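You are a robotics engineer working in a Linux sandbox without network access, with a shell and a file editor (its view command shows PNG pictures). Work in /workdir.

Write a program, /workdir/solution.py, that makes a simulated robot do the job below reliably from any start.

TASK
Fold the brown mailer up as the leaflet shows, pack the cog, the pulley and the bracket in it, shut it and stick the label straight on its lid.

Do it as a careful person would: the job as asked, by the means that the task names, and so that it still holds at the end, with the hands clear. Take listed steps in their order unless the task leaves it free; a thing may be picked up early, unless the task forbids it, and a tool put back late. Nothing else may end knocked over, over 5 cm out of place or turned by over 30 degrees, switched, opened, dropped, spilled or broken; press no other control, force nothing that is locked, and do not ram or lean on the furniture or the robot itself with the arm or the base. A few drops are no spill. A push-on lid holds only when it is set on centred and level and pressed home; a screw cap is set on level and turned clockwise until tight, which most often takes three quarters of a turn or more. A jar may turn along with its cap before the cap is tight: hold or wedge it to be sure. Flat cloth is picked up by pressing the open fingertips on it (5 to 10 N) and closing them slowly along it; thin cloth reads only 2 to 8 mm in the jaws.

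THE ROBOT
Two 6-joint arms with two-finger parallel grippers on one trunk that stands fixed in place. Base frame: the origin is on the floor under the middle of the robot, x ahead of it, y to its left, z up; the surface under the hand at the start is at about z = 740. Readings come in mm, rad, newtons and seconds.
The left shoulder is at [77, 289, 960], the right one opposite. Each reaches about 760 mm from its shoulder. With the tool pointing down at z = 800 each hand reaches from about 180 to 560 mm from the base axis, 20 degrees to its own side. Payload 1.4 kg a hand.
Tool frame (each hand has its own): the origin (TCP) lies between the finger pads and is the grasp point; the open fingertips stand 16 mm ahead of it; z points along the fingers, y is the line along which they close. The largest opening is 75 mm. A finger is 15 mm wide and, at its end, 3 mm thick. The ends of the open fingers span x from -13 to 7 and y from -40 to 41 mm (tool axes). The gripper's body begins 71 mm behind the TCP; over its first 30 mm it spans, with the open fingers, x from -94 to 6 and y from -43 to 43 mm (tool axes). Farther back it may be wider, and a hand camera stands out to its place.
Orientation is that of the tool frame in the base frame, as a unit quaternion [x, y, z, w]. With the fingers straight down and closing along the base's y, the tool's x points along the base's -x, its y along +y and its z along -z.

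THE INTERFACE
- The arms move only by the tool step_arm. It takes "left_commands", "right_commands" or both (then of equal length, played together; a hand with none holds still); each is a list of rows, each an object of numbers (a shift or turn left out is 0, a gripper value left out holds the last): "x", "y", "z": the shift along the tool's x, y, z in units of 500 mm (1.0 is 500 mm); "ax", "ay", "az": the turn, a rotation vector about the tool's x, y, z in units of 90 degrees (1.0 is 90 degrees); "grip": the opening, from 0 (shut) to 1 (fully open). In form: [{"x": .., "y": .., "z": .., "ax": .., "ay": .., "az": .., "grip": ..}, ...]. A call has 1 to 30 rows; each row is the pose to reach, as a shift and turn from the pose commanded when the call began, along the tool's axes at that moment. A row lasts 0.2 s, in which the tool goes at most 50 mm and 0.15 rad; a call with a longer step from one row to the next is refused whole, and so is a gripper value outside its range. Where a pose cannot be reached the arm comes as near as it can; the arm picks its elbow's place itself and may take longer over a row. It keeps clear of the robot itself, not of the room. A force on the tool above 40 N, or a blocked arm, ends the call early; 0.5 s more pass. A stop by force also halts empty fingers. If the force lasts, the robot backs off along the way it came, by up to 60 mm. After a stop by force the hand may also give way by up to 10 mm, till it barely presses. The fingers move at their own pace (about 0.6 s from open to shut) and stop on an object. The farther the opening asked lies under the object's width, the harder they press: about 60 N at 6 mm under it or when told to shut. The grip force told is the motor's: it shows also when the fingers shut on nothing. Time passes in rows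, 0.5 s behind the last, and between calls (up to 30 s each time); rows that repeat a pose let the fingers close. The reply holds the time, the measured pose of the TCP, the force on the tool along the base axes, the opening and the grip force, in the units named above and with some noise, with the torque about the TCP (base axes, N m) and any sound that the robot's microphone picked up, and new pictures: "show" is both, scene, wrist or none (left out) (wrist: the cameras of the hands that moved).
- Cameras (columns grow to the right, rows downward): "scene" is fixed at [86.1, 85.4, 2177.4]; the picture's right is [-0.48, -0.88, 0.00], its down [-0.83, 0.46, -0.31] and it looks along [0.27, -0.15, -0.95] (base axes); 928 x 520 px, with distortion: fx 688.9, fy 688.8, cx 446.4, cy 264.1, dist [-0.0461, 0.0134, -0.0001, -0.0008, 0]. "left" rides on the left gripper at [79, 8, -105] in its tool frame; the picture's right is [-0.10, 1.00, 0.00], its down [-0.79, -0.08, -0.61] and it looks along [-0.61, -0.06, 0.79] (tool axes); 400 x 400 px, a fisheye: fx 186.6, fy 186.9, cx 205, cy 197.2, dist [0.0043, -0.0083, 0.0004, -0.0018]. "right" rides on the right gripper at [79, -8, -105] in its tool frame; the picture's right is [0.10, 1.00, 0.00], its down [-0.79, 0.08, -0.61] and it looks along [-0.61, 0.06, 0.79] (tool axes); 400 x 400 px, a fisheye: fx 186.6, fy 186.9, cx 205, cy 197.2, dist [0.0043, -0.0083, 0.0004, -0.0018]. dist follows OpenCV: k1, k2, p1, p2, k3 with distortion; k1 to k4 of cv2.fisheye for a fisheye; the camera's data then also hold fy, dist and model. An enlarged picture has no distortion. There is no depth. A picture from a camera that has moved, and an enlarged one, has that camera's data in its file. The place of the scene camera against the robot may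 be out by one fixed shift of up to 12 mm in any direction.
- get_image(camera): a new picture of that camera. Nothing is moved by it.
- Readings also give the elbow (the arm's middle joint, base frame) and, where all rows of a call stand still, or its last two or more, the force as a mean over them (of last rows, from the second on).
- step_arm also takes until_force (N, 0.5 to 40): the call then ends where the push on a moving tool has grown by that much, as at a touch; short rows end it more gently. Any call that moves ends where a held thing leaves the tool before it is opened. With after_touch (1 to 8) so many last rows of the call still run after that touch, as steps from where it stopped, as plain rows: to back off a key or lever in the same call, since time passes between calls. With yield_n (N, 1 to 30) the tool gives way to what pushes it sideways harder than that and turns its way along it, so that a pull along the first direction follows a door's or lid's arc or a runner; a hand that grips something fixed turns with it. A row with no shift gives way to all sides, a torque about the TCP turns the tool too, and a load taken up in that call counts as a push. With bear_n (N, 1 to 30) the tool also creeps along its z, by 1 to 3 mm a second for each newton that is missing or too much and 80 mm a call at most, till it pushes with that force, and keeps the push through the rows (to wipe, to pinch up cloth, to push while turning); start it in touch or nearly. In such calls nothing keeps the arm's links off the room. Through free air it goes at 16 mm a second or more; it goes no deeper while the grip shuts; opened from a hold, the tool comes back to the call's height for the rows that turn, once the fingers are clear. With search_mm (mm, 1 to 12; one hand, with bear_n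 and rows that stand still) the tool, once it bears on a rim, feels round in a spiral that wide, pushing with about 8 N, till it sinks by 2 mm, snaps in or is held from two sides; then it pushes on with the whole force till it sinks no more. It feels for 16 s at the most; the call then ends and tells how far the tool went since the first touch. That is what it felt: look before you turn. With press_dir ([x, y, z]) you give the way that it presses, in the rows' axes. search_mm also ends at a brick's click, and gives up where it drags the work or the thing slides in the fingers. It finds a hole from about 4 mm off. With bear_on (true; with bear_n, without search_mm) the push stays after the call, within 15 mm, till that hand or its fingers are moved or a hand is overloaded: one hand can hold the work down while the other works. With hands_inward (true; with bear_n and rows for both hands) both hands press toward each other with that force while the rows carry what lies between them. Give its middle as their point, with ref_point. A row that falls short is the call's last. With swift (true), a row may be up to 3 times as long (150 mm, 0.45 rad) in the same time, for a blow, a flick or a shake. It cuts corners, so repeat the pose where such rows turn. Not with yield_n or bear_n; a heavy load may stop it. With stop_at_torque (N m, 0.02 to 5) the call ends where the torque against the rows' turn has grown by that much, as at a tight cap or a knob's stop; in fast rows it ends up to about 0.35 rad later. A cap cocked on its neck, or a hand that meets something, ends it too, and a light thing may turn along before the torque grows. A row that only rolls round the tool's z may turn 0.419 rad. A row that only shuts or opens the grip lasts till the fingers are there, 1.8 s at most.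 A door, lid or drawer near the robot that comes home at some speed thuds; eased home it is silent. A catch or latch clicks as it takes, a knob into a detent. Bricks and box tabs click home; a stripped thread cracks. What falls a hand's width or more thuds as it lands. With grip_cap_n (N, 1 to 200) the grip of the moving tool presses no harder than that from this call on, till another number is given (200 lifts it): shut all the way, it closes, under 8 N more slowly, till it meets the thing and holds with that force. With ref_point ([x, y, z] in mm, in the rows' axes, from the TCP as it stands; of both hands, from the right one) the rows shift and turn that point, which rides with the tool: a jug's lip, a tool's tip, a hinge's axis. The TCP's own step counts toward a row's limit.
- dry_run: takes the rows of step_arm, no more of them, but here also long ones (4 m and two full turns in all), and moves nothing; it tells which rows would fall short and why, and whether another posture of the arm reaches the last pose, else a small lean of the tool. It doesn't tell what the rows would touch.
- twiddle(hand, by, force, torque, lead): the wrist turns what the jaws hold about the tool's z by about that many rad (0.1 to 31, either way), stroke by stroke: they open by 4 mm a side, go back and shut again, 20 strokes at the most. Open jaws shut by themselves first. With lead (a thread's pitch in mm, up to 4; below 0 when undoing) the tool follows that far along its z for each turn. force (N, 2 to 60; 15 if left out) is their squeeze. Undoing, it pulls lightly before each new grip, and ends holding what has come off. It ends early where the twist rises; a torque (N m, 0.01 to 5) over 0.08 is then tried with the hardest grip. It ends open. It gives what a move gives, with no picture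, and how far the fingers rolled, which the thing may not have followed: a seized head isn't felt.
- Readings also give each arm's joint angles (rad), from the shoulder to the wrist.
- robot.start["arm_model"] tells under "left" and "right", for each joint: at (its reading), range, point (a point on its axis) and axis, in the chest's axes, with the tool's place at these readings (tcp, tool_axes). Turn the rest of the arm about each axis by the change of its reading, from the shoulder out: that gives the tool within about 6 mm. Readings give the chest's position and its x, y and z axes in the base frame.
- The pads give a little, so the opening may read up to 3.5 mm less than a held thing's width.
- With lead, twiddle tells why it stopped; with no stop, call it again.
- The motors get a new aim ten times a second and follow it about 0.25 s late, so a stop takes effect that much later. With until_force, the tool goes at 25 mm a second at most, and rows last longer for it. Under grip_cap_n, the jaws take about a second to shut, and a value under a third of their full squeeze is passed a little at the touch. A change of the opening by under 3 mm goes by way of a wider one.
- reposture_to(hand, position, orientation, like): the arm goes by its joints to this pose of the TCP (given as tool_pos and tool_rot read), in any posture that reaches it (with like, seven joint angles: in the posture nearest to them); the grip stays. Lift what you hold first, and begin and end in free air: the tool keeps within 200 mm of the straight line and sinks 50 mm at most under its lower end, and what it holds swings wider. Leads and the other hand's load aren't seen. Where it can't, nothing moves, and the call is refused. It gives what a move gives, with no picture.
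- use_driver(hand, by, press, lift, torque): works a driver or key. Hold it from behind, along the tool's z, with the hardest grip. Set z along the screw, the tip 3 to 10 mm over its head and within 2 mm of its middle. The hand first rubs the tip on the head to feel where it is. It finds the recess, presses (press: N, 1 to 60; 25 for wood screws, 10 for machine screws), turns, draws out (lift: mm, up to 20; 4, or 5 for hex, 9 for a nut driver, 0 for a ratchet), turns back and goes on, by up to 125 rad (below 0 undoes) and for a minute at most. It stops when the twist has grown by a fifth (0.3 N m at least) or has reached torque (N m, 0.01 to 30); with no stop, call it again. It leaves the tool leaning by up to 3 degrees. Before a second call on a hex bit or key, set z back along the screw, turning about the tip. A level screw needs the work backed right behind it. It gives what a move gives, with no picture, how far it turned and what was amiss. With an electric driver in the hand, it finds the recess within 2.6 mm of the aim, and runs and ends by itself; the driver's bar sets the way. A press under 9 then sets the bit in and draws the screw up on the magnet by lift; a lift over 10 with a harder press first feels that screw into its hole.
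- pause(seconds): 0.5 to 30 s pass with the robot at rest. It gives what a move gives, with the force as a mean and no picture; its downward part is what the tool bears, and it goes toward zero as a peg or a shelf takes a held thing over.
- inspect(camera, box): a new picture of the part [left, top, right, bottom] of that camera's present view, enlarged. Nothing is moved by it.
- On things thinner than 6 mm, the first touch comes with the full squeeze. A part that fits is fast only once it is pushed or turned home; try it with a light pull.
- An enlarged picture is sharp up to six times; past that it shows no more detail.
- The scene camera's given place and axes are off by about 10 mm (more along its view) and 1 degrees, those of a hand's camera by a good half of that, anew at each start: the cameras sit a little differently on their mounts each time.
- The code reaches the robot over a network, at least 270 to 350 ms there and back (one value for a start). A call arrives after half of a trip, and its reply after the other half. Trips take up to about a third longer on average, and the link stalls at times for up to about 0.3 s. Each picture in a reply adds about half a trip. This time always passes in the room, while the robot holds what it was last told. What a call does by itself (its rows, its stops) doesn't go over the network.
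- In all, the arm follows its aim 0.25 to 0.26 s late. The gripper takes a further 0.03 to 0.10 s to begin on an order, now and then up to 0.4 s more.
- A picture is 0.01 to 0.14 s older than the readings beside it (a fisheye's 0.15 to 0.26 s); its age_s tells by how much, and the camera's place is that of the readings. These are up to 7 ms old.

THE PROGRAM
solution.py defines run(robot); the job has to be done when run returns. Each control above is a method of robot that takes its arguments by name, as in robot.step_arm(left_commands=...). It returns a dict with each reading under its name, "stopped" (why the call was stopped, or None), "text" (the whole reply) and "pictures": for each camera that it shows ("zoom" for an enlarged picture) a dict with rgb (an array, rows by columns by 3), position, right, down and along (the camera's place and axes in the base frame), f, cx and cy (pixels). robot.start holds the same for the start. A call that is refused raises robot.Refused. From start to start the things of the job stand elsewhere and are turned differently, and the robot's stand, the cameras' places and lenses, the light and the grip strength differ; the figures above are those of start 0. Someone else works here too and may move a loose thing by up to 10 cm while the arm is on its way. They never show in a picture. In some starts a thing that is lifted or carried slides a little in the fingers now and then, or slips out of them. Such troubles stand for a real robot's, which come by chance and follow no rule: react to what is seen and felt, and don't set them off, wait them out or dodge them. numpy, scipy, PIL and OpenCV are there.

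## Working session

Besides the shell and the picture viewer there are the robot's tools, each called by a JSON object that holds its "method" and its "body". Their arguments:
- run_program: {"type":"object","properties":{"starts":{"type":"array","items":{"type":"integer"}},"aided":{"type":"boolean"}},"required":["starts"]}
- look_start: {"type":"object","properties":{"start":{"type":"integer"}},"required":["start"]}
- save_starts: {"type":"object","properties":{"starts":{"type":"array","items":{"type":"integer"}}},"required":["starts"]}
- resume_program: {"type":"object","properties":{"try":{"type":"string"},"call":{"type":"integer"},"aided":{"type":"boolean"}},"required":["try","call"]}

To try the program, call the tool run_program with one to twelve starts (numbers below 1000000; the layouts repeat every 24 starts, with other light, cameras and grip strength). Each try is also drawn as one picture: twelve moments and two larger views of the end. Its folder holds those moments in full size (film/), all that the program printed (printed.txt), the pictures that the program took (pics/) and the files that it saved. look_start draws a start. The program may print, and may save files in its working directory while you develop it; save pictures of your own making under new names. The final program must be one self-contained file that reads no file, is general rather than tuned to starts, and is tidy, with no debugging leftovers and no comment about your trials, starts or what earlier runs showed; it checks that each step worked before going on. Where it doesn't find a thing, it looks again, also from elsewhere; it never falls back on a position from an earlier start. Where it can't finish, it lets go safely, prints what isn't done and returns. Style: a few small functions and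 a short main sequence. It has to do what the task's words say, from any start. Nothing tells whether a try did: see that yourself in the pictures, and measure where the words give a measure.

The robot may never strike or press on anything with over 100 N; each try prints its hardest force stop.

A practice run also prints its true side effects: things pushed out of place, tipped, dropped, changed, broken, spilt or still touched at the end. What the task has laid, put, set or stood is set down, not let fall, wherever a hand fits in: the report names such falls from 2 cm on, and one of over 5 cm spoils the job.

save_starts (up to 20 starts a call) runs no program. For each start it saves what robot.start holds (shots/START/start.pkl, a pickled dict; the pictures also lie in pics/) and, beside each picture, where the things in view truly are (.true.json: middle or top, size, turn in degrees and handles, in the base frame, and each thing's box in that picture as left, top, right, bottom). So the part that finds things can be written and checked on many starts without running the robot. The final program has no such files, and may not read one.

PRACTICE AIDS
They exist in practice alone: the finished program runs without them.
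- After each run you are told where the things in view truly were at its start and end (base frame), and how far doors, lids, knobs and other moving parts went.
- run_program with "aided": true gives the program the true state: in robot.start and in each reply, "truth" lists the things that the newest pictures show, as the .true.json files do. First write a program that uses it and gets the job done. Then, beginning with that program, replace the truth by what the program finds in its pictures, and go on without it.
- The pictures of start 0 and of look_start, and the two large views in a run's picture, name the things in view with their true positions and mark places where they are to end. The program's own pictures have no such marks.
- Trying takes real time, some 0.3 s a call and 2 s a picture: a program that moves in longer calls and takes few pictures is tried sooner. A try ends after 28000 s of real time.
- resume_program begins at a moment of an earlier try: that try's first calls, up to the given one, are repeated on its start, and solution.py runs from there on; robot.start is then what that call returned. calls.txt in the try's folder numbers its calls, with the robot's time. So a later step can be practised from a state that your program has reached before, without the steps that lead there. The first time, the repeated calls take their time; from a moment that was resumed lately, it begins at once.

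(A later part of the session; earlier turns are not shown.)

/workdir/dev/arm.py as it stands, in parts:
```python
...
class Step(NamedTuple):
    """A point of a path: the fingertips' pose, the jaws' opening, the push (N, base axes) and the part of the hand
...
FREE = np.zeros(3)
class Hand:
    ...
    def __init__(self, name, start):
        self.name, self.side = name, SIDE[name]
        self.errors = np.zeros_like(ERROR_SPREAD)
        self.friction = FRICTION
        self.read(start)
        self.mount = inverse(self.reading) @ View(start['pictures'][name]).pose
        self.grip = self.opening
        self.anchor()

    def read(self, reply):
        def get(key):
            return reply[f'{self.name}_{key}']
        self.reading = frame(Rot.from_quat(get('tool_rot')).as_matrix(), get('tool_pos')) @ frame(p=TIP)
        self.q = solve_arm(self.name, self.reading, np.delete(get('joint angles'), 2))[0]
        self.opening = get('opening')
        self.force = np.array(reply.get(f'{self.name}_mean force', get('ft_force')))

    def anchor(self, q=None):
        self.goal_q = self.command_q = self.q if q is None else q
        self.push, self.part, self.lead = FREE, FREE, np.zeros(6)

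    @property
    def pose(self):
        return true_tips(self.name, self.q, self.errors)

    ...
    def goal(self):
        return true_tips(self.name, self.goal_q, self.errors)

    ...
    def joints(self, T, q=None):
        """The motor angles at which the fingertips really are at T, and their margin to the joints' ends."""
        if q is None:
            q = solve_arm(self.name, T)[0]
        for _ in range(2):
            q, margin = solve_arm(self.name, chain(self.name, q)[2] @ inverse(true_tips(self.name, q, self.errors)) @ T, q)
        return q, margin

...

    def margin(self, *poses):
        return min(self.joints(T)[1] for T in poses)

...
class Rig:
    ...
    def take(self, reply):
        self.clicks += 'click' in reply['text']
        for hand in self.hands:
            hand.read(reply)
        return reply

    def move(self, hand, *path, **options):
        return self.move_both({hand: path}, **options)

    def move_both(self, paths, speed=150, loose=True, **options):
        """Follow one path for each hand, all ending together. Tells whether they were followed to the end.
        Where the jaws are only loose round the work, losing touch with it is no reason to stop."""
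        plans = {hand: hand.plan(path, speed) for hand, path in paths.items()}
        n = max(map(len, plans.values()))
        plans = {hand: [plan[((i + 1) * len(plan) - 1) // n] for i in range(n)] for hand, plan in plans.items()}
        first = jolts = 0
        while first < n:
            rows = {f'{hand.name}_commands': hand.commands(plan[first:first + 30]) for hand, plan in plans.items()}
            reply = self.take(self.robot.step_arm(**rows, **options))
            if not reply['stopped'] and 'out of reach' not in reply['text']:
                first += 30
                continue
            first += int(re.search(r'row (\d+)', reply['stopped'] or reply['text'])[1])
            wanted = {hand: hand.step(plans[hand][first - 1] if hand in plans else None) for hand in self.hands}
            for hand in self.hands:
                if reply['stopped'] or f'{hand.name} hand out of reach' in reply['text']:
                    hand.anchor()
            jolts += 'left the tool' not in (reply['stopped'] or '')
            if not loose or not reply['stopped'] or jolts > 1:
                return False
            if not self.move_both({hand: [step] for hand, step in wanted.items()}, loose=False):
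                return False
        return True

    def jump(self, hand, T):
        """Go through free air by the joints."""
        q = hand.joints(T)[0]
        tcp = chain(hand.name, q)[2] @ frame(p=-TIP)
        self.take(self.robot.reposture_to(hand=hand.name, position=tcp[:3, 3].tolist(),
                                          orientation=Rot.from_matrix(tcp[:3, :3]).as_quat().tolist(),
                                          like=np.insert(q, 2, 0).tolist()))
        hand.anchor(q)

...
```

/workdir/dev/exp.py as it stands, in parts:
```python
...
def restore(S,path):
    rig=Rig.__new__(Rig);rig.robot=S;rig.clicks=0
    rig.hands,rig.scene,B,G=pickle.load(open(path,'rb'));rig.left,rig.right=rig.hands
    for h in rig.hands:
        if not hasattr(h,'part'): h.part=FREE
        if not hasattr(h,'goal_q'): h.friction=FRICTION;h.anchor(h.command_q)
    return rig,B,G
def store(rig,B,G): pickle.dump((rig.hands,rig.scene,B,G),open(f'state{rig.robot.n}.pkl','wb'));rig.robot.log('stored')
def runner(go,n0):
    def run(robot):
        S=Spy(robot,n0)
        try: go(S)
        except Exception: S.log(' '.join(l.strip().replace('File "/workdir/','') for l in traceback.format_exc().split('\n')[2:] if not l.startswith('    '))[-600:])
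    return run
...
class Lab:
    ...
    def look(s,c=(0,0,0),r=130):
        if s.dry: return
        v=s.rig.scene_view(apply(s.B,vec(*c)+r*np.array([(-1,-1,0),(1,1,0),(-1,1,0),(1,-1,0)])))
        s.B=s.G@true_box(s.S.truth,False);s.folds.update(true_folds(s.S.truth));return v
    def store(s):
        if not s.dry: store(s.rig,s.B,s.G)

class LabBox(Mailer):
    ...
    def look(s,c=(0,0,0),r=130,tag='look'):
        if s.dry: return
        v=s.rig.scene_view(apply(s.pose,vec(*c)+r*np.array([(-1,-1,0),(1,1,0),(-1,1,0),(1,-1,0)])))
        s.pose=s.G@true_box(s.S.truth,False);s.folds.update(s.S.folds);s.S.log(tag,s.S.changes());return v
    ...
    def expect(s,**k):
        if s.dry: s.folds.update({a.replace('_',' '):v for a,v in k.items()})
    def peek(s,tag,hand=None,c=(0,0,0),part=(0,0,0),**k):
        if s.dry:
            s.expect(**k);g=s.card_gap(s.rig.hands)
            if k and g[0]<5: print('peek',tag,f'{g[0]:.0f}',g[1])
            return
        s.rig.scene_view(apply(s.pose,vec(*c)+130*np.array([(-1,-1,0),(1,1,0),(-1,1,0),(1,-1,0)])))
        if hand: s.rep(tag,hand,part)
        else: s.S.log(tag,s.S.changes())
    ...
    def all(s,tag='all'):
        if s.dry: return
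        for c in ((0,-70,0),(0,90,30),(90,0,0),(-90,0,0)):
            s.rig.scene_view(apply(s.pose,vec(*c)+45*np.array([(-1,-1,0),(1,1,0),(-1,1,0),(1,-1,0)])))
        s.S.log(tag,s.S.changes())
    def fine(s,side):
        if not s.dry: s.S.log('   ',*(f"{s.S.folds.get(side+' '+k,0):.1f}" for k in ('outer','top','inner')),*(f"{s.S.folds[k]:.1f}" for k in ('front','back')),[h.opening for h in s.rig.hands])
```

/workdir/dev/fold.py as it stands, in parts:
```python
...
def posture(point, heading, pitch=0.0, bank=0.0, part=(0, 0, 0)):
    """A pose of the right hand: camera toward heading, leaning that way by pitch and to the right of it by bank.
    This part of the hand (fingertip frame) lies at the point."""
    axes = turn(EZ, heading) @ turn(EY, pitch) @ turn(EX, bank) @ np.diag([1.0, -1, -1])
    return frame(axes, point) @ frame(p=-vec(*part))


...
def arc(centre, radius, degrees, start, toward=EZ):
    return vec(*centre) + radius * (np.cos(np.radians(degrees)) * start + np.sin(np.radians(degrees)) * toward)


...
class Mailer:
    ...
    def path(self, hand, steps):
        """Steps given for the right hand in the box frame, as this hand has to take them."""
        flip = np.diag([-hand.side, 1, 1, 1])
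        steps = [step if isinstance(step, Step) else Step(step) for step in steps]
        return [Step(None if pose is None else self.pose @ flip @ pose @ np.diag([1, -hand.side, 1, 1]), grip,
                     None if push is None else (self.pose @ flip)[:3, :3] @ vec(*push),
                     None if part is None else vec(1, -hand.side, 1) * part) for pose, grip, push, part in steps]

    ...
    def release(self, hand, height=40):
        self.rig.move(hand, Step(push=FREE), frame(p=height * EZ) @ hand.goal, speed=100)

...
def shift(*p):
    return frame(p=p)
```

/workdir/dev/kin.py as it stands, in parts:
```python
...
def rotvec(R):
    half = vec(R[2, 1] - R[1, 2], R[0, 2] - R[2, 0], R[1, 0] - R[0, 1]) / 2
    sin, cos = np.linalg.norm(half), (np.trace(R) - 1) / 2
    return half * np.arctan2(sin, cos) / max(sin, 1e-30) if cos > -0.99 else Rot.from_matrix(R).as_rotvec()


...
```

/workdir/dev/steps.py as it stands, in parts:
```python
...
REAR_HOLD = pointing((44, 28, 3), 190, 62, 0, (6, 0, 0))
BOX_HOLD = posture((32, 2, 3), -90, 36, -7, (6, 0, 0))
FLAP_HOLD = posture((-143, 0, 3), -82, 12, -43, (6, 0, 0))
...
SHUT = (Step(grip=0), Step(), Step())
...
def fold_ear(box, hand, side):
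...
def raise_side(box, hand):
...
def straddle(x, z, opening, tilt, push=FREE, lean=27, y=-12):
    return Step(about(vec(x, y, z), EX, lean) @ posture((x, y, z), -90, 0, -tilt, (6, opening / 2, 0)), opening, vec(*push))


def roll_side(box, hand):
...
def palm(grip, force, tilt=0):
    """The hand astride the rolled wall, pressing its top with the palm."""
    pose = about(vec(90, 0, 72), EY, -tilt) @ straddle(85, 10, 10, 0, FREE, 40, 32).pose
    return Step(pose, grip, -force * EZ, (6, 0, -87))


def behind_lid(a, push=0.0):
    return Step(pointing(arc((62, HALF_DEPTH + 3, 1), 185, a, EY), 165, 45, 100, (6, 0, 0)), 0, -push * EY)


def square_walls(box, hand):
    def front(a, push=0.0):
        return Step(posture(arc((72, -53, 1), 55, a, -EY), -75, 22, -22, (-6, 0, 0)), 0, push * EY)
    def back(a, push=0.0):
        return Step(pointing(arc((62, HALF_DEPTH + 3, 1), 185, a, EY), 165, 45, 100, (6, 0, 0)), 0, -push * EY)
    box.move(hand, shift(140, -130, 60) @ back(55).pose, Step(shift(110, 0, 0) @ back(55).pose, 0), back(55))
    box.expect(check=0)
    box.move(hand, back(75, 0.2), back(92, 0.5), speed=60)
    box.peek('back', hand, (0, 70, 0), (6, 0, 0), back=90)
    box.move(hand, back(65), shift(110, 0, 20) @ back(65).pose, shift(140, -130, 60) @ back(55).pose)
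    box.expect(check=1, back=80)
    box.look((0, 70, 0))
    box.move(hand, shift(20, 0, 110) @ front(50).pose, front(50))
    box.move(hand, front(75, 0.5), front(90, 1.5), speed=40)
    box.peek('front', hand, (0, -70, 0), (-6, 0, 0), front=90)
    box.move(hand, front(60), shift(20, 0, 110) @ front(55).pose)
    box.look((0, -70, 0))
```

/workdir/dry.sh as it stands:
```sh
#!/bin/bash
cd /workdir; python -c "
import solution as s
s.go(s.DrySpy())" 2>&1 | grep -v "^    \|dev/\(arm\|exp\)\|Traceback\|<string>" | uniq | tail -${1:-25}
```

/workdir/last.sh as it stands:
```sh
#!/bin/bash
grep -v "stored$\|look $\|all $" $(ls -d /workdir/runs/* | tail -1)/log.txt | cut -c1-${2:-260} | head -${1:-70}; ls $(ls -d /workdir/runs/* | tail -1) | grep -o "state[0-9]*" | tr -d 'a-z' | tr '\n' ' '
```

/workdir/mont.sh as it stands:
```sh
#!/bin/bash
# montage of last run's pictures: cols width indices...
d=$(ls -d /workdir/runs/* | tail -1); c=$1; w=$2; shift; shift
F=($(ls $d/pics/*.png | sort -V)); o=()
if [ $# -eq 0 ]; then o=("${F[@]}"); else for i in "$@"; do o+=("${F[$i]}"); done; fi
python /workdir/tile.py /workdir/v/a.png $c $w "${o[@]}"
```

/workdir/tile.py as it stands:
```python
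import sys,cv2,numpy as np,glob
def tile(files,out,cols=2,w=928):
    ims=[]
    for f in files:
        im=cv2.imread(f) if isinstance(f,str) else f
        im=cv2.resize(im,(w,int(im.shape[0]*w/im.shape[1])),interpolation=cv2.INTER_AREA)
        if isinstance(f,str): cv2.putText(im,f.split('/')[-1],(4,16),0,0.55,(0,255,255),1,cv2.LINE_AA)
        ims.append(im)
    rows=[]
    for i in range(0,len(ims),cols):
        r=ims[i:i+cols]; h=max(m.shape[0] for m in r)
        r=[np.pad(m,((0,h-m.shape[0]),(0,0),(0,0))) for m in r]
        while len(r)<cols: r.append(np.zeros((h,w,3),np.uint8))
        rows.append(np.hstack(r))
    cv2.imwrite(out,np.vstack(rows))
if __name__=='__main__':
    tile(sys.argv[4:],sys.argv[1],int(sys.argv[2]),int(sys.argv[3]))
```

```bash
cd /workdir; ./last.sh 50 160
```

```text
#582 (13, 0) 90 32 10 | 86 41 16 | F -0.0 -0.6 1.2 | RT=54 X=406 Y=10
#582     90.3 54.5 120.6 83.5 78.6 [0.0, 13.0]
#584 (13, 7) 90 32 10 | 88 39 12 | F -0.3 0.2 9.3 | RT=56
#584     90.3 56.3 119.4 83.5 78.6 [0.0, 12.8]
#586 (20, 7, 0) 90 32 10 | 86 38 12 | F -1.3 0.3 6.7 | RI=114 Y=8 Z=2
#586     89.8 55.3 114.4 83.5 78.6 [0.0, 19.7]
#588 (20, 14, 2) 92 32 10 | 86 37 11 | F 0.4 0.3 13.2 | RI=109 RT=60
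#588     89.6 60.5 109.2 83.5 78.7 [0.0, 19.9]
#590 (12, 14) 90 32 10 | 89 37 11 | F -1.2 2.0 11.5 | RI=114 RT=63
#590     90.0 62.8 114.0 83.5 78.9 [0.0, 12.2]
#592 (6, 14) 90 32 10 | 90 37 11 | F -0.1 0.1 12.7 | RI=117
#592     90.2 63.2 116.6 83.5 79.2 [0.0, 8.6]
#594 (12, 14) 90 32 10 | 89 37 11 | F -0.9 1.0 11.9 | RI=115
#594     90.0 62.4 114.7 83.5 79.4 [0.0, 11.8]
#596 (12, 21) 90 32 10 | 90 35 10 | F 0.2 0.4 18.5 | RI=114
#596     90.0 63.7 113.5 83.5 79.6 [0.0, 11.8]
#598 (6, 21) 90 32 10 | 91 35 10 | F 0.3 0.1 18.7 | RI=115 RT=65 back=80
#598     90.1 64.8 115.1 83.5 79.8 [0.0, 8.6]
#600 (12, 21) 90 32 10 | 90 35 10 | F -0.6 0.9 18.5 | RI=112
#600     89.9 65.7 111.8 83.5 79.9 [0.0, 11.8]
#602 (12, 27) 90 32 10 | 92 32 7 | F -0.0 0.3 23.3 | RI=109 RT=68
#602     89.8 68.1 109.4 83.5 80.2 [0.0, 11.8]
#604 (6, 27) 90 32 10 | 92 32 7 | F 0.2 0.5 23.3 | RI=111
#604     90.0 69.2 110.9 83.5 80.4 [0.0, 8.6]
#606 (12, 27) 90 32 10 | 92 32 7 | F -0.2 0.5 22.9 | RI=109 RT=70
#606     89.9 69.6 109.3 83.5 80.6 [0.0, 11.5]
#608 (6, 27) 90 32 10 | 93 32 7 | F 0.5 0.6 23.5 | 
#608     89.9 70.1 110.0 83.5 80.8 [0.0, 8.8]
#610 (12, 27) 90 32 10 | 92 32 7 | F -0.4 0.5 22.7 | RI=104 RT=75 back=81 tilt=2
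#610     90.0 74.9 104.3 83.4 81.0 [0.0, 11.8]
#613 look RI=107 RT=72 X=404 Z=0 tilt=0
617 
```

```bash
cd /workdir; cat >> dev/steps.py <<'E'


def before_front(a, push=0.0):
    return Step(posture(arc((50, -53, 1), 55, a, -EY), -75, 22, -22, (-6, 0, 0)), 0, push * EY)


def push_back(box, hand):
    box.move(hand, shift(140, -130, 60) @ behind_lid(55).pose, Step(shift(110, 0, 0) @ behind_lid(55).pose, 0), behind_lid(60))
    box.move(hand, behind_lid(75, 0.2), behind_lid(92, 0.7), speed=60)
    box.peek('back', hand, (0, 70, 0), (6, 0, 0), back=90)
    box.move(hand, behind_lid(65), shift(110, 0, 20) @ behind_lid(65).pose, shift(140, -130, 60) @ behind_lid(55).pose)


def push_front(box, hand):
    box.move(hand, shift(20, 0, 110) @ before_front(50).pose, before_front(50))
    box.move(hand, before_front(75, 0.5), before_front(90, 2.0), speed=40)
    box.peek('front', hand, (0, -70, 0), (-6, 0, 0), front=90)
    box.move(hand, before_front(60), shift(20, 0, 110) @ before_front(55).pose)
E
cat > solution.py <<'E'
import sys; sys.path.insert(0,'/workdir/dev')
from exp import *
def go(S):
    m=LabBox(S,'/workdir/runs/055_start14/state579.pkl');L,R=m.rig.hands
    c=(80,0,0);m.look(c);m.expect(check=0)
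    def go2(*A):
        for a in A:
            if m.rig.clicks: return
            m.move(R,palm(*a),Step(),Step(),speed=40);m.peek(a,R,c,(6,0,0));m.fine('right')
    go2((13,0),(13,5))
    m.look(c)
    push_back(m,L);m.all();m.look(c)
    push_front(m,L);m.all();m.look(c);m.store()
    go2((6,5),(12,5),(12,10),(6,10),(12,10),(12,15),(6,15),(12,15),(12,21),(6,21),(12,21),(12,27),(6,27),(12,27))
    m.move(R,palm(12,0),speed=40)
    m.move(R,Step(grip=30),Step(),straddle(72,25,30,0,lean=38,y=20),speed=80);m.look(c);m.all();m.store()
run=runner(go,579)
E
./dry.sh
```

```text
peek back -1 r:f-2~right wing
push_front:243 ['body 8 cam']
peek front -1 r:f-2~right wing
```

{"method": "resume_program", "body": {"try": "055_start14", "call": 579, "aided": true}}

```text
start 14: the program ran to its end; ended at 823 s after 59 calls; force stops 0; side effects: none; picture: runs/061_start14/film.png
truly, at the start (base frame, mm): brown mailer middle [342.0, 29.0, 741.0], turned -108.0 degrees; cog middle [511.0, 156.0, 748.0], turned -55.0 degrees; brown mailer inside top [346.0, 28.0, 743.0], turned -108.0 degrees; pulley middle [432.0, 298.0, 748.0], turned 138.0 degrees; bracket middle [541.0, 264.0, 748.0], turned -125.0 degrees; label middle [510.0, -414.0, 815.0], turned -96.0 degrees; brown mailer right outer wall middle [302.0, -92.0, 741.0], turned to -0.0 degrees (shut 90.0, open 0.0); brown mailer right wall top middle [290.0, -127.0, 741.0], turned to -0.0 degrees (shut 90.0, open 0.0); brown mailer right inner wall middle [279.0, -162.0, 741.0], turned to -0.0 degrees (shut 90.0, open 0.0); brown mailer right back ear middle [387.0, -104.0, 741.0], turned to 0.0 degrees (shut 90.0, open 0.0); brown mailer right front ear middle [227.0, -51.0, 741.0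], turned to -0.0 degrees (shut 90.0, open 0.0); brown mailer back wall middle [424.0, 2.0, 741.0], turned to -0.0 degrees (shut 90.0, open 0.0); brown mailer right lid wing middle [469.0, -126.0, 741.0], turned to 0.0 degrees (shut 90.0, open 0.0); brown mailer front wall middle [262.0, 56.0, 741.0], turned to 0.0 degrees (shut 90.0, open 0.0); brown mailer lid middle [503.0, -24.0, 741.0], turned to -0.0 degrees (shut 90.0, open 0.0); brown mailer left back ear middle [458.0, 110.0, 741.0], turned to 0.0 degrees (shut 90.0, open 0.0)
truly, at the end (base frame, mm): brown mailer middle [421.0, 8.0, 741.0], turned -89.0 degrees; cog middle [511.0, 156.0, 748.0], turned -55.0 degrees; brown mailer inside top [425.0, 8.0, 743.0], turned -89.0 degrees; pulley middle [432.0, 298.0, 748.0], turned 138.0 degrees; bracket middle [541.0, 264.0, 748.0], turned -125.0 degrees; label middle [510.0, -414.0, 815.0], turned -96.0 degrees; brown mailer right inner wall middle [423.0, -79.0, 778.0], turned to 99.3 degrees (shut 90.0, open 0.0); brown mailer right outer wall middle [423.0, -86.0, 776.0], turned to 89.6 degrees (shut 90.0, open 0.0); brown mailer right wall top middle [423.0, -83.0, 810.0], turned to 80.0 degrees (shut 90.0, open 0.0); brown mailer right front ear middle [391.0, -83.0, 776.0], turned to 89.4 degrees (shut 90.0, open 0.0); brown mailer right back ear middle [457.0, -82.0, 777.0], turned to 89.7 degrees (shut 90.0, open 0.0); brown mailer front wall middle [367.0, 7.0, 775.0], turned to 84.4 degrees (shut 90.0, open 0.0); brown mailer right lid wing middle [491.0, -98.0, 858.0], turned to 0.6 degrees (shut 90.0, open 0.0); brown mailer back wall middle [478.0, 9.0, 775.0], turned to 81.7 degrees (shut 90.0, open 0.0); brown mailer lid middle [489.0, 9.0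, 858.0], turned to 0.7 degrees (shut 90.0, open 0.0); brown mailer left front ear middle [360.0, 119.0, 773.0], turned to -13.1 degrees (shut 90.0, open 0.0)
truly, parts that move: brown mailer right outer wall turns from 90 (shut) to 0 (open) degrees: -0 at the start, -0 to 90.4 on the way, 89.6 at the end; brown mailer right wall top turns from 90 (shut) to 0 (open) degrees: -0 at the start, -0 to 80.3 on the way, 80 at the end; brown mailer right inner wall turns from 90 (shut) to 0 (open) degrees: -0 at the start, -0 to 120.7 on the way, 99.3 at the end; brown mailer right back ear turns from 90 (shut) to 0 (open) degrees: 0 at the start, 0 to 90 on the way, 89.7 at the end; brown mailer right front ear turns from 90 (shut) to 0 (open) degrees: -0 at the start, -0 to 90 on the way, 89.4 at the end; brown mailer back wall turns from 90 (shut) to 0 (open) degrees: -0 at the start, -0 to 81.7 on the way, 81.7 at the end; brown mailer right lid wing turns from 90 (shut) to 0 (open) degrees: 0 at the start, 0 to 0.6 on the way, 0.6 at the end; brown mailer front wall turns from 90 (shut) to 0 (open) degrees: 0 at the start, 0 to 91.3 on the way, 84.4 at the end
```

```bash
cd /workdir; ./last.sh 50 160; ./mont.sh 4 400 2 4 10 16 17 18 19 20
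```

```text
#582 (13, 0) 90 32 10 | 86 41 16 | F -0.0 -0.6 1.2 | RT=54 X=406 Y=10
#582     90.3 54.5 120.6 83.5 78.6 [0.0, 13.0]
#584 (13, 5) 90 32 10 | 88 39 13 | F -0.3 0.4 4.7 | 
#584     90.3 55.4 120.2 83.5 78.6 [0.0, 12.8]
#588 back 62 48 186 | 64 54 187 | F 0.7 4.8 0.1 | RT=58 X=400 Z=2 lid=13 tuck=2 yaw=-87
#593 all RI=118 X=403 Z=0 lid=1 yaw=-89
#597 front 50 -53 56 | 47 -50 58 | F 0.8 -3.3 0.8 | X=407 Y=7 front=91 yaw=-92
#602 all front=86
#605 (6, 5) 90 32 10 | 89 30 11 | F 1.0 -3.3 7.5 | RI=120 RT=60 X=424 Y=10
#605     90.4 59.9 119.8 85.7 79.2 [0.0, 8.6]
#607 (12, 5) 90 32 10 | 88 31 11 | F -0.5 -2.6 8.3 | RI=118 RT=59
#607     90.2 58.6 118.4 85.5 79.3 [0.0, 11.8]
#609 (12, 10) 90 32 10 | 88 30 10 | F -0.3 -2.3 10.9 | 
#609     90.2 59.3 117.8 85.4 79.3 [0.0, 11.8]
#611 (6, 10) 90 32 10 | 89 30 10 | F 0.2 -2.2 11.8 | RT=61
#611     90.3 60.8 118.8 85.3 79.3 [0.0, 8.6]
#613 (12, 10) 90 32 10 | 88 30 10 | F -0.3 -1.7 10.7 | RI=117
#613     90.1 60.5 116.8 85.1 79.4 [0.0, 11.5]
#615 (12, 15) 90 32 10 | 88 30 9 | F -0.4 -2.2 16.1 | RI=114 RT=63
#615     90.0 63.1 114.2 85.0 79.5 [0.0, 11.8]
#617 (6, 15) 90 32 10 | 89 30 9 | F 0.0 -1.1 16.5 | RI=116 back=80
#617     90.2 63.7 116.1 85.0 79.7 [0.0, 8.6]
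#619 (12, 15) 90 32 10 | 88 30 9 | F -0.5 -1.3 15.2 | RI=114 front=85
#619     90.0 64.0 113.6 84.7 79.8 [0.0, 11.5]
#621 (12, 21) 90 32 10 | 89 29 8 | F -0.3 -1.3 21.7 | RI=111 RT=67
#621     89.9 66.7 111.0 84.7 80.0 [0.0, 11.5]
#623 (6, 21) 90 32 10 | 90 29 8 | F 0.5 -1.6 21.8 | RI=112
#623     90.0 67.8 112.2 84.7 80.2 [0.0, 8.6]
#625 (12, 21) 90 32 10 | 89 29 8 | F -0.5 -1.1 21.1 | RI=108 RT=69 Z=2
#625     90.0 69.2 108.5 84.6 80.4 [0.0, 11.8]
#627 (12, 27) 90 32 10 | 92 25 3 | F -0.5 -1.1 26.3 | 
#627     89.9 69.6 108.2 84.6 80.6 [0.0, 11.8]
#629 (6, 27) 90 32 10 | 93 25 3 | F 0.1 -1.7 25.8 | RI=110
#629     89.9 70.2 109.9 84.5 80.8 [0.0, 8.8]
#631 (12, 27) 90 32 10 | 92 25 3 | F -0.4 -1.4 25.8 | RI=102 RT=77 back=81
#631     89.9 76.9 102.4 84.5 81.2 [0.0, 11.5]
#632 heard: click
#634 look RI=99 RT=80 X=421 Y=8 Z=0 yaw=-89
603 638 
```

```bash
cd /workdir; python - <<'E'
s=open('dev/steps.py').read()
a=s.index('def square_walls')
new='''def before_front(a, push=0.0):
    return Step(posture(arc((70, -53, 1), 55, a, -EY), -75, 22, -22, (-6, 0, 0)), 0, push * EY)


def hold_back(box, hand):
    box.move(hand, shift(140, -130, 60) @ behind_lid(55).pose, Step(shift(110, 0, 0) @ behind_lid(55).pose, 0), behind_lid(57))
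    box.expect(check=0)
    box.move(hand, behind_lid(75, 0.2), behind_lid(92, 0.6), speed=60)
    box.peek('back', hand, (0, 70, 0), (6, 0, 0))


def leave_back(box, hand):
    box.move(hand, behind_lid(65), shift(110, 0, 20) @ behind_lid(65).pose, shift(140, -130, 60) @ behind_lid(55).pose)
    box.expect(check=1, back=83)


def push_front(box, hand):
    box.move(hand, shift(20, 0, 110) @ before_front(50).pose, before_front(50))
    box.move(hand, before_front(75, 0.5), before_front(90, 1.5), speed=40)
    box.peek('front', hand, (0, -70, 0), (-6, 0, 0), front=90)
    box.move(hand, before_front(60), shift(20, 0, 110) @ before_front(55).pose)


def square_walls(box, hand):
    hold_back(box, hand)
    leave_back(box, hand)
    box.look((0, 70, 0))
    push_front(box, hand)
    box.look((0, -70, 0))


def lock_side(box, hand, helper):
    c = (-hand.side * 80, 0, 0)
    box.expect(check=0)
    box.release(helper, 20)
    box.move(helper, shift(10, -20, 90) @ BOX_HOLD, shift(140, -130, 60) @ behind_lid(55).pose)
    box.move(hand, palm(13, 0), palm(13, 6), palm(22, 6), speed=40)
    box.look(c)
    hold_back(box, helper)
    clicks = box.rig.clicks
    for stroke in [((22, 13, 3), (12, 13))] + [((6, force), (12, force)) for force in (20, 27, 27, 27, 27, 27)]:
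        if box.rig.clicks == clicks:
            box.move(hand, palm(*stroke[0]), Step(), Step(), palm(*stroke[1]), Step(), Step(), speed=40)
            box.peek(stroke, hand, c, (6, 0, 0)); box.fine(hand.name)
    box.move(hand, palm(12, 0), speed=80)
    leave_back(box, helper)
    box.look(c)


def hold_side(box, hand):
    box.move(hand, Step(grip=16), straddle(82, 40, 16, 0, FREE, 25, 0), speed=80)
    box.move(hand, *SHUT, Step(push=-5 * EZ))


def make_side(box, hand):
    fold_ear(box, hand, 1)
    fold_ear(box, hand, -1)
    box.store()
    square_walls(box, hand)
    box.store()
    raise_side(box, hand)
    box.all()
    roll_side(box, hand)
    box.all()
    box.store()
'''
open('dev/steps.py','w').write(s[:a]+new)
E
cat > solution.py <<'E'
import sys; sys.path.insert(0,'/workdir/dev')
from exp import *
def go(S):
    m=LabBox(S,'/workdir/runs/055_start14/state576.pkl');L,R=m.rig.hands
    lock_side(m,R,L)
    hold_side(m,R);m.look();m.all();m.store()
    make_side(m,L)
run=runner(go,576)
E
./dry.sh
```

```text
lock_side:246 ['arms -5 j5 j5']
lock_side:247 ['arms 0 j5 j5']
hold_side:262 ['card -1 r:body~right inner']
hold_side:263 ['card -1 r:f+3~right inner']
fold_ear:159 ['card -1 l:body~left inner']
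peek 110 -1 r:f+3~right inner
peek 158 -1 r:f+3~right inner
peek 110 -1 r:f+3~right inner
peek 140 -1 r:f+3~right inner
push_front:229 ['body 6 cam']
peek front -1 r:f+3~right inner
peek raised -1 r:f+3~right inner
peek over -1 r:f+3~right inner
peek closed -1 r:f+3~right inner
```

```bash
cd /workdir; sed -i "s/    box.move(hand, palm(12, 0), speed=80)/&\n    box.expect(**{hand.name + '_top': 90, hand.name + '_inner': 90})/" dev/steps.py; ./dry.sh; python -c "
import sys;sys.path.insert(0,'dev')
from exp import *
print(pickle.load(open('runs/055_start14/state576.pkl','rb'))[3][1]);print(pickle.load(open('runs/054_start14/state516.pkl','rb'))[3][1])"
```

```text
lock_side:246 ['arms -5 j5 j5']
lock_side:247 ['arms 0 j5 j5']
hold_side:263 ['card -1 r:f-2~right outer']
hold_side:264 ['card 3 r:f-2~right wing']
fold_ear:159 ['card -1 l:body~left inner']
peek 110 1 l:cam~left inner
peek 158 -1 l:body~left wing
peek 110 2 l:cam~left inner
peek 140 2 l:cam~left inner
push_front:229 ['body 6 cam']
peek front 3 r:f-2~right wing
peek raised 3 r:f-2~right wing
peek over -1 l:f-3~left inner
peek closed -1 l:f+2~left top
{'left outer': 0.4, 'right inner': 29.2, 'left back ear': -7.8, 'left front ear': -13.1, 'back': 80.0, 'front': 83.7, 'left top': 11.3, 'right top': 8.2, 'left inner': 33.0, 'right outer': 79.9, 'lid': 1.0, 'right back ear': 79.8, 'right front ear': 87.6, 'left wing': 0.7, 'right wing': 0.6, 'tuck': 0.0}
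{'left outer': 0.1, 'right inner': 33.4, 'left back ear': -7.9, 'left front ear': -13.0, 'back': 82.1, 'front': 82.2, 'left top': 11.5, 'right top': 9.6, 'left inner': 33.0, 'right outer': 0.0, 'lid': 1.3, 'right back ear': -7.9, 'right front ear': -12.2, 'left wing': 0.7, 'right wing': 0.7, 'tuck': 0.0}
```

{"method": "resume_program", "body": {"try": "055_start14", "call": 576, "aided": true}}

```text
start 14: the program ran to its end; ended at 871 s after 67 calls; force stops 0; side effects: post box right side is still touched; post box right inner is still touched; post box left inner is still touched; picture: runs/062_start14/film.png
truly, at the start (base frame, mm): brown mailer middle [342.0, 29.0, 741.0], turned -108.0 degrees; cog middle [511.0, 156.0, 748.0], turned -55.0 degrees; brown mailer inside top [346.0, 28.0, 743.0], turned -108.0 degrees; pulley middle [432.0, 298.0, 748.0], turned 138.0 degrees; bracket middle [541.0, 264.0, 748.0], turned -125.0 degrees; label middle [510.0, -414.0, 815.0], turned -96.0 degrees; brown mailer right outer wall middle [302.0, -92.0, 741.0], turned to -0.0 degrees (shut 90.0, open 0.0); brown mailer right wall top middle [290.0, -127.0, 741.0], turned to -0.0 degrees (shut 90.0, open 0.0); brown mailer right inner wall middle [279.0, -162.0, 741.0], turned to -0.0 degrees (shut 90.0, open 0.0); brown mailer right back ear middle [387.0, -104.0, 741.0], turned to 0.0 degrees (shut 90.0, open 0.0); brown mailer right front ear middle [227.0, -51.0, 741.0], turned to -0.0 degrees (shut 90.0, open 0.0); brown mailer back wall middle [424.0, 2.0, 741.0], turned to -0.0 degrees (shut 90.0, open 0.0); brown mailer right lid wing middle [469.0, -126.0, 741.0], turned to 0.0 degrees (shut 90.0, open 0.0); brown mailer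 front wall middle [262.0, 56.0, 741.0], turned to 0.0 degrees (shut 90.0, open 0.0); brown mailer lid middle [503.0, -24.0, 741.0], turned to -0.0 degrees (shut 90.0, open 0.0); brown mailer left back ear middle [458.0, 110.0, 741.0], turned to 0.0 degrees (shut 90.0, open 0.0)
truly, at the end (base frame, mm): brown mailer middle [424.0, -3.0, 741.0], turned -86.0 degrees; cog middle [511.0, 156.0, 748.0], turned -55.0 degrees; brown mailer inside top [428.0, -3.0, 743.0], turned -86.0 degrees; pulley middle [432.0, 298.0, 748.0], turned 138.0 degrees; bracket middle [541.0, 264.0, 748.0], turned -125.0 degrees; label middle [510.0, -414.0, 815.0], turned -96.0 degrees; brown mailer right wall top middle [430.0, -93.0, 810.0], turned to 85.8 degrees (shut 90.0, open 0.0); brown mailer right inner wall middle [430.0, -90.0, 777.0], turned to 94.6 degrees (shut 90.0, open 0.0); brown mailer right outer wall middle [430.0, -96.0, 776.0], turned to 90.3 degrees (shut 90.0, open 0.0); brown mailer right front ear middle [397.0, -96.0, 777.0], turned to 89.9 degrees (shut 90.0, open 0.0); brown mailer left front ear middle [383.0, 89.0, 777.0], turned to 76.4 degrees (shut 90.0, open 0.0); brown mailer left inner wall middle [414.0, 132.0, 757.0], turned to 124.5 degrees (shut 90.0, open 0.0); brown mailer left outer wall middle [414.0, 124.0, 742.0], turned to 0.0 degrees (shut 90.0, open 0.0); brown mailer left back ear middle [473.0, 112.0, 774.0], turned to -13.1 degrees (shut 90.0, open 0.0); brown mailer left wall top middle [412.0, 160.0, 744.0], turned to 35.6 degrees (shut 90.0, open 0.0); brown mailer left lid wing middle [470.0, 107.0, 859.0], turned to -1.2 degrees (shut 90.0, open 0.0)
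truly, parts that move: brown mailer right outer wall turns from 90 (shut) to 0 (open) degrees: -0 at the start, -0 to 90.5 on the way, 90.3 at the end; brown mailer right wall top turns from 90 (shut) to 0 (open) degrees: -0 at the start, -0 to 91.6 on the way, 85.8 at the end; brown mailer right inner wall turns from 90 (shut) to 0 (open) degrees: -0 at the start, -0 to 128.2 on the way, 94.6 at the end; brown mailer right back ear turns from 90 (shut) to 0 (open) degrees: 0 at the start, 0 to 90 on the way, 89.8 at the end; brown mailer right front ear turns from 90 (shut) to 0 (open) degrees: -0 at the start, -0 to 90.2 on the way, 89.9 at the end; brown mailer back wall turns from 90 (shut) to 0 (open) degrees: -0 at the start, -0 to 90.7 on the way, 88.5 at the end; brown mailer right lid wing turns from 90 (shut) to 0 (open) degrees: 0 at the start, -0.3 to 0.6 on the way, -0.2 at the end; brown mailer front wall turns from 90 (shut) to 0 (open) degrees: 0 at the start, 0 to 87.6 on the way, 83 at the end
```

```bash
cd /workdir; ./last.sh 50 160
```

```text
#580 look RBE=89 RFE=89 RI=113 RO=90 RT=55 X=404 Z=2 back=79
#583 back 62 48 186 | 62 46 176 | F 0.2 1.2 -0.4 | back=91 lid=3
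#585 ((22, 13, 3), (12, 13)) 90 32 10 | 92 13 7 | F 0.0 -4.4 18.3 | RI=107 RT=70 back=89 tuck=2 yaw=-88
#585     89.8 69.6 107.1 83.5 89.3 [0.0, 12.6]
#586 heard: click
#587 ((6, 20), (12, 20)) 90 32 10 | 93 13 3 | F -0.3 -4.8 21.4 | RI=90 RT=90
#587     89.6 90.4 89.6 83.5 89.2 [0.0, 11.5]
#590 look RI=91 RT=89 X=411 Y=5 lid=1 yaw=-84
#593 look RI=93 X=421
#600 110 81 18 23 | 79 13 18 | F 0.4 -1.3 0.2 | LBE=-11 Y=-4 Z=0
#602 158 57 37 23 | 65 39 13 | F 2.2 0.0 0.5 | X=423
#608 110 81 -18 23 | 93 -38 8 | F 4.0 -1.5 0.5 | LFE=100
#610 140 64 -28 23 | 88 -46 6 | F 8.0 2.1 3.7 | LFE=107 X=421 Y=-7
#613 look LFE=58
#617 back 62 48 186 | 64 54 175 | F 0.8 3.0 -1.4 | RT=88 Y=-3
#622 front 70 -53 56 | 75 -60 51 | F 1.0 -2.7 0.5 | X=423 front=88
#628 raised 86 -10 122 | 138 -20 104 | F 7.9 -1.0 -5.7 | LFE=62 LI=48 LO=20 LT=41 RI=89 RT=91 X=421 Y=5 Z=12 tilt=7
#630 look LI=33 RI=94 RT=86 Y=1 Z=2 front=83 tilt=1
#637 over 52 10 52 | 61 -2 38 | F 0.4 -1.0 1.1 | LBE=-13 LFE=75 LI=113 LO=4 X=423 Y=-3 Z=0 yaw=-86
#639 closed 85 15 30 | 96 6 26 | F 1.4 -2.2 5.5 | LFE=76 LI=124 LO=0 LT=36
597 613 624 643 
```

```bash
cd /workdir; grep -v "_tool_rot\|_ft_torque\|_elbow\|chest\|_gripper_force\|joint angles\|^box\|^time\|_opening\|right_" runs/062*/full.txt | head -40 | cut -c1-200; ./mont.sh 4 400 9 10 11 12 13 14 19 20
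```

```text
#577 step_arm {'left_commands': 7}
left_tool_pos: [373.1, 50.1, 773.2]
left_ft_force: [-0.5, 0.4, -2.0]
left joints allow a turn about the tool's z of: [0.0, -1.396]
#578 step_arm {'left_commands': 13}
left_tool_pos: [420.1, 222.3, 963.7]
left_ft_force: [-2.8, -1.6, -0.2]
left joints allow a turn about the tool's z of: [2.443, -1.745]
left_tool_pos: [420.1, 222.3, 963.7]
left_ft_force: [-1.4, 0.2, -0.6]
left_mean force: [-0.9, -0.37, -0.36]
right joints allow a turn about the tool's z of: [1.571, -2.618]
#580 inspect {'camera': 'scene', 'box': [424, 254, 563, 389]}
3.82 times; it has an f, cx and cy of its own
#581 step_arm {'left_commands': 10}
left_tool_pos: [562.2, 83.6, 896.7]
left_ft_force: [6.8, 0.6, 0.3]
left joints allow a turn about the tool's z of: [2.793, -1.222]
#582 step_arm {'left_commands': 10}
left_tool_pos: [456.5, 85.1, 930.7]
left_ft_force: [1.2, 0.2, -0.4]
left joints allow a turn about the tool's z of: [2.967, -1.222]
#583 inspect {'camera': 'scene', 'box': [382, 209, 519, 339]}
3.98 times; it has an f, cx and cy of its own
left_tool_pos: [459.3, 85.3, 930.0]
left_ft_force: [2.1, 0.2, 0.4]
left_mean force: [1.38, 0.65, 0.19]
right joints allow a turn about the tool's z of: [1.571, -2.618]
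#585 inspect {'camera': 'scene', 'box': [424, 242, 563, 376]}
3.85 times; it has an f, cx and cy of its own
left_tool_pos: [459.3, 85.3, 930.0]
left_ft_force: [2.4, 0.2, 0.4]
left_mean force: [1.41, 0.4, -0.05]
right joints allow a turn about the tool's z of: [1.571, -2.618]
heard: click
#587 inspect {'camera': 'scene', 'box': [424, 242, 563, 376]}
3.85 times; it has an f, cx and cy of its own
left_tool_pos: [459.2, 85.3, 930.1]
left_ft_force: [1.5, 1.1, 0.5]
right joints allow a turn about the tool's z of: [1.571, -2.618]
```

View /workdir/v/a.png

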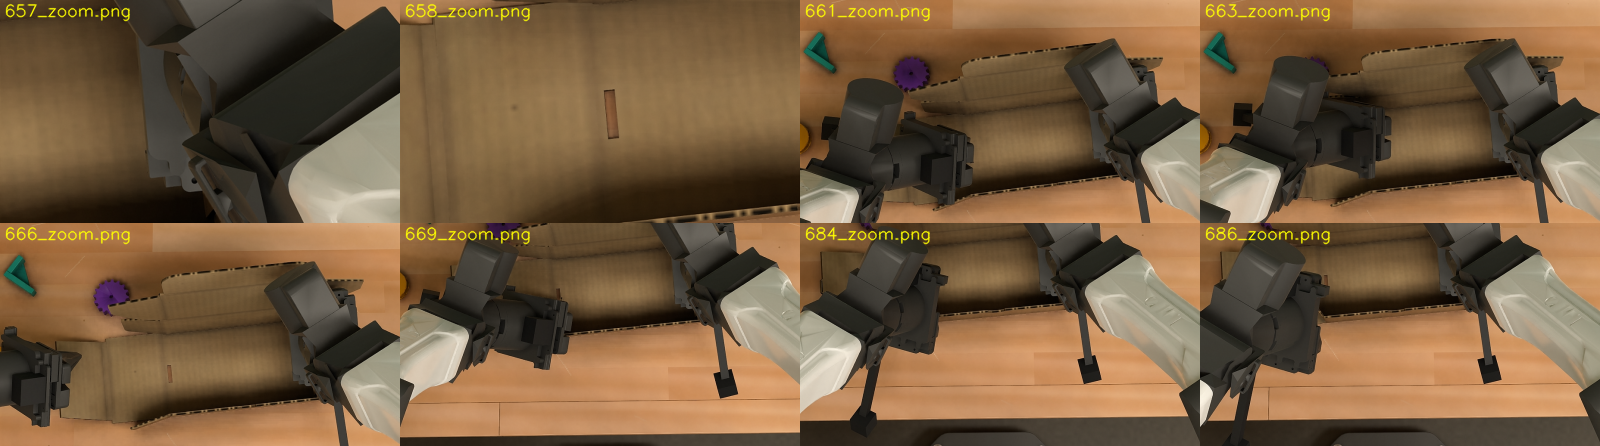

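```bash
cd /workdir; grep "STOP\|OOR\|leant" runs/055*/log.txt; grep -A22 "^#56[6-9]\|^#57[0-9]" runs/055*/full.txt | grep "^#\|left_tool_pos\|left_tool_rot\|stopped\|left_ft_force" | cut -c1-250 | head -60; python -c "
import sys;sys.path.insert(0,'dev')
from exp import *
for p in ('055_start14/state579','062_start14/state597','062_start14/state624'):
  for h in pickle.load(open(f'runs/{p}.pkl','rb'))[0]:
    print(p,h.name,(h.q-h.command_q).round(3)*1000,h.pose[:3,3]-h.goal[:3,3],np.degrees(rotvec(h.pose[:3,:3]@h.goal[:3,:3].T)))"
```

```text
#568 STOP row 2 (right hand): the held thing left the tool
#577 left hand OOR: row 7 (row 7: the arm would meet the other arm; short by 13.0 mm and 0.0 rad)
#566 step_arm {'right_commands': 2}
left_tool_pos: [372.9, 50.0, 752.9]
left_tool_rot: [0.022, 0.959, -0.053, 0.279]
left_ft_force: [-1.7, 0.7, 17.5]
#567 inspect {'camera': 'scene', 'box': [424, 254, 563, 389]}
#568 step_arm {'right_commands': 2}
left_tool_pos: [380.5, 45.7, 758.2]
left_tool_rot: [0.015, 0.953, -0.061, 0.296]
left_ft_force: [0.2, 0.3, -0.2]
stopped in row 2 (right hand): the held thing left the tool; the commanded pose is now the measured one
#569 step_arm {'left_commands': 5, 'right_commands': 5}
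left_tool_pos: [373.4, 52.0, 752.4]
left_tool_rot: [0.026, 0.959, -0.054, 0.277]
left_ft_force: [-0.4, -0.5, 15.9]
#570 inspect {'camera': 'scene', 'box': [424, 254, 563, 389]}
#571 step_arm {'right_commands': 1}
left_tool_pos: [373.7, 51.9, 752.6]
left_tool_rot: [0.027, 0.959, -0.055, 0.278]
left_ft_force: [0.7, -1.8, 15.9]
#572 inspect {'camera': 'scene', 'box': [424, 254, 563, 389]}
#573 inspect {'camera': 'scene', 'box': [426, 333, 475, 381]}
#574 inspect {'camera': 'scene', 'box': [427, 248, 475, 294]}
#575 inspect {'camera': 'scene', 'box': [474, 297, 522, 344]}
#576 inspect {'camera': 'scene', 'box': [379, 297, 427, 344]}
#577 step_arm {'left_commands': 10}
left_tool_pos: [371.9, 51.1, 774.7]
left_tool_rot: [0.025, 0.961, -0.057, 0.269]
left_ft_force: [-1.0, 0.4, -0.1]
#578 step_arm {'left_commands': 6}
left_tool_pos: [358.8, 158.6, 885.3]
left_tool_rot: [-0.004, 0.988, -0.015, 0.156]
left_ft_force: [0.9, -1.4, -1.0]
#579 inspect {'camera': 'scene', 'box': [418, 254, 558, 389]}
#580 step_arm {'right_commands': 4}
left_tool_pos: [358.8, 158.6, 885.2]
left_tool_rot: [-0.004, 0.988, -0.014, 0.157]
left_ft_force: [-0.9, -0.1, -0.6]
055_start14/state579 left [  4.   5.   3. -12.  -3.   4.] [ 1.94 -2.43  1.48] [-0.66 -0.45 -0.14]
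055_start14/state579 right [  1. -13.  -6.  21.   8.   3.] [-0.4  -2.76  1.49] [-0.49  0.24 -0.22]
062_start14/state597 left [ 12.  59. -69.  58.  30.  -9.] [ 3.52  0.83 -6.43] [ 1.27  1.96 -0.88]
062_start14/state597 right [ -0. -19. -12. -23.   8.   3.] [-2.79 -3.34 -3.85] [-0.4   0.96 -0.18]
062_start14/state624 left [  2.  27. -21.  44.   2.  -8.] [-3.5   2.79 -2.03] [ 1.28  1.87 -0.52]
062_start14/state624 right [ -6. -20. -11. -12.  13.   4.] [-3.23 -7.62 -4.01] [-0.9   1.28 -0.64]
```

```bash
cd /workdir; python - <<'E'
s=open('dev/arm.py').read()
s=s.replace("""    def anchor(self, q=None):
        self.goal_q = self.command_q = self.q if q is None else q
        self.push, self.part, self.lead = FREE, FREE, np.zeros(6)
""","""    def anchor(self, q, adrift=False):
        \"\"\"Take these angles as the command. After a stop it is known only roughly: the hand is adrift.\"\"\"
        self.goal_q = self.command_q = q
        self.push, self.part, self.lead, self.adrift = FREE, FREE, np.zeros(6), adrift
""")
s=s.replace("""        self.grip = self.opening
        self.anchor()""","""        self.grip = self.opening
        self.anchor(self.q, True)""")
s=s.replace("""            reply = self.take(self.robot.step_arm(**rows, **options))
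""","""            resting = {hand: hand.q for hand in self.hands if hand not in plans}
            reply = self.take(self.robot.step_arm(**rows, **options))
""")
s=s.replace("""                    hand.anchor()
""","""                    hand.anchor(resting.get(hand, hand.q), True)
""")
s=s.replace("""                return False
        return True
""","""                return False
        for hand in plans:
            if hand.adrift and hand.is_free():
                self.jump(hand, hand.goal)
        return True
""")
s=s.replace("""    def margin(self""","""    def is_free(self):
        return not self.push.any() and self.opening < self.grip + 1 and self.goal[2, 3] > TABLE + 90

    def margin(self""")
s=s.replace("""        q = hand.joints(T)[0]
        tcp""","""        q = hand.joints(T, hand.goal_q)[0]
        tcp""")
open('dev/arm.py','w').write(s)
s=open('dev/exp.py').read()
s=s.replace("        if not hasattr(h,'part')","        if not hasattr(h,'adrift'): h.adrift=True\n        if not hasattr(h,'part')")
open('dev/exp.py','w').write(s)
s=open('dev/steps.py').read()
s=s.replace("shift(10, -20, 90) @ BOX_HOLD, shift","shift(40, -10, 90) @ BOX_HOLD, shift").replace("box.release(helper, 20)\n    box.move(helper, shift(40","box.move(helper, Step(push=FREE), shift(25, 0, 20) @ BOX_HOLD)\n    box.move(helper, shift(40")
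s=s.replace("BOX_HOLD = posture((32, 2, 3), -90, 36, -7,","BOX_HOLD = posture((32, 2, 3), -90, 36, -13,")
open('dev/steps.py','w').write(s)
E
grep -n "def solve_arm" -A32 dev/kin.py; ./dry.sh
```

```text
99:def solve_arm(hand, T, q=None):
100-    """Joint angles that put the fingertips at T, and by how much (rad) they stay inside their ranges."""
101-    if q is None:
102-        d = T[:3, 3] - 170 * T[:3, 2] - 44 * T[:3, 0] - vec(60, 300 * SIDE[hand], 0)
103-        q = vec(-SIDE[hand] * np.arctan2(d[1], d[0]), 0.6, 1.6, 0.8, np.pi / 2, 0)
104-    for _ in range(60):
105-        points, axes, now = chain(hand, q)
106-        error = np.r_[(T[:3, 3] - now[:3, 3]) / 300, rotvec(T[:3, :3] @ now[:3, :3].T)]
107-        if np.abs(error).max() < 1e-4:
108-            q[5] = wrap(q[5], 2 * np.pi)
109-            return q, min((q - Q_LOW).min(), (Q_HIGH - q).min(), q[2] - 0.3)
110-        J = jacobian(points, axes, now[:3, 3]) / vec(300, 300, 300, 1, 1, 1)[:, None]
111-        step = np.linalg.solve(J.T @ J + 1e-3 * np.eye(6), J.T @ error)
112-        q = q + step / max(1.0, np.abs(step).max() / 0.4)
113-    return q, -1.0
lock_side:246 ['arms 3 j5 j5']
hold_side:263 ['card -1 r:f-2~right outer']
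hold_side:264 ['card 3 r:f-2~right wing']
fold_ear:159 ['card -1 l:body~left inner']
peek 110 1 l:cam~left inner
peek 158 -1 l:body~left wing
peek 110 2 l:cam~left inner
peek 140 2 l:cam~left inner
push_front:229 ['body 6 cam']
peek front 3 r:f-2~right wing
peek raised 3 r:f-2~right wing
peek over -1 l:f-3~left inner
peek closed -1 l:f+2~left top
```

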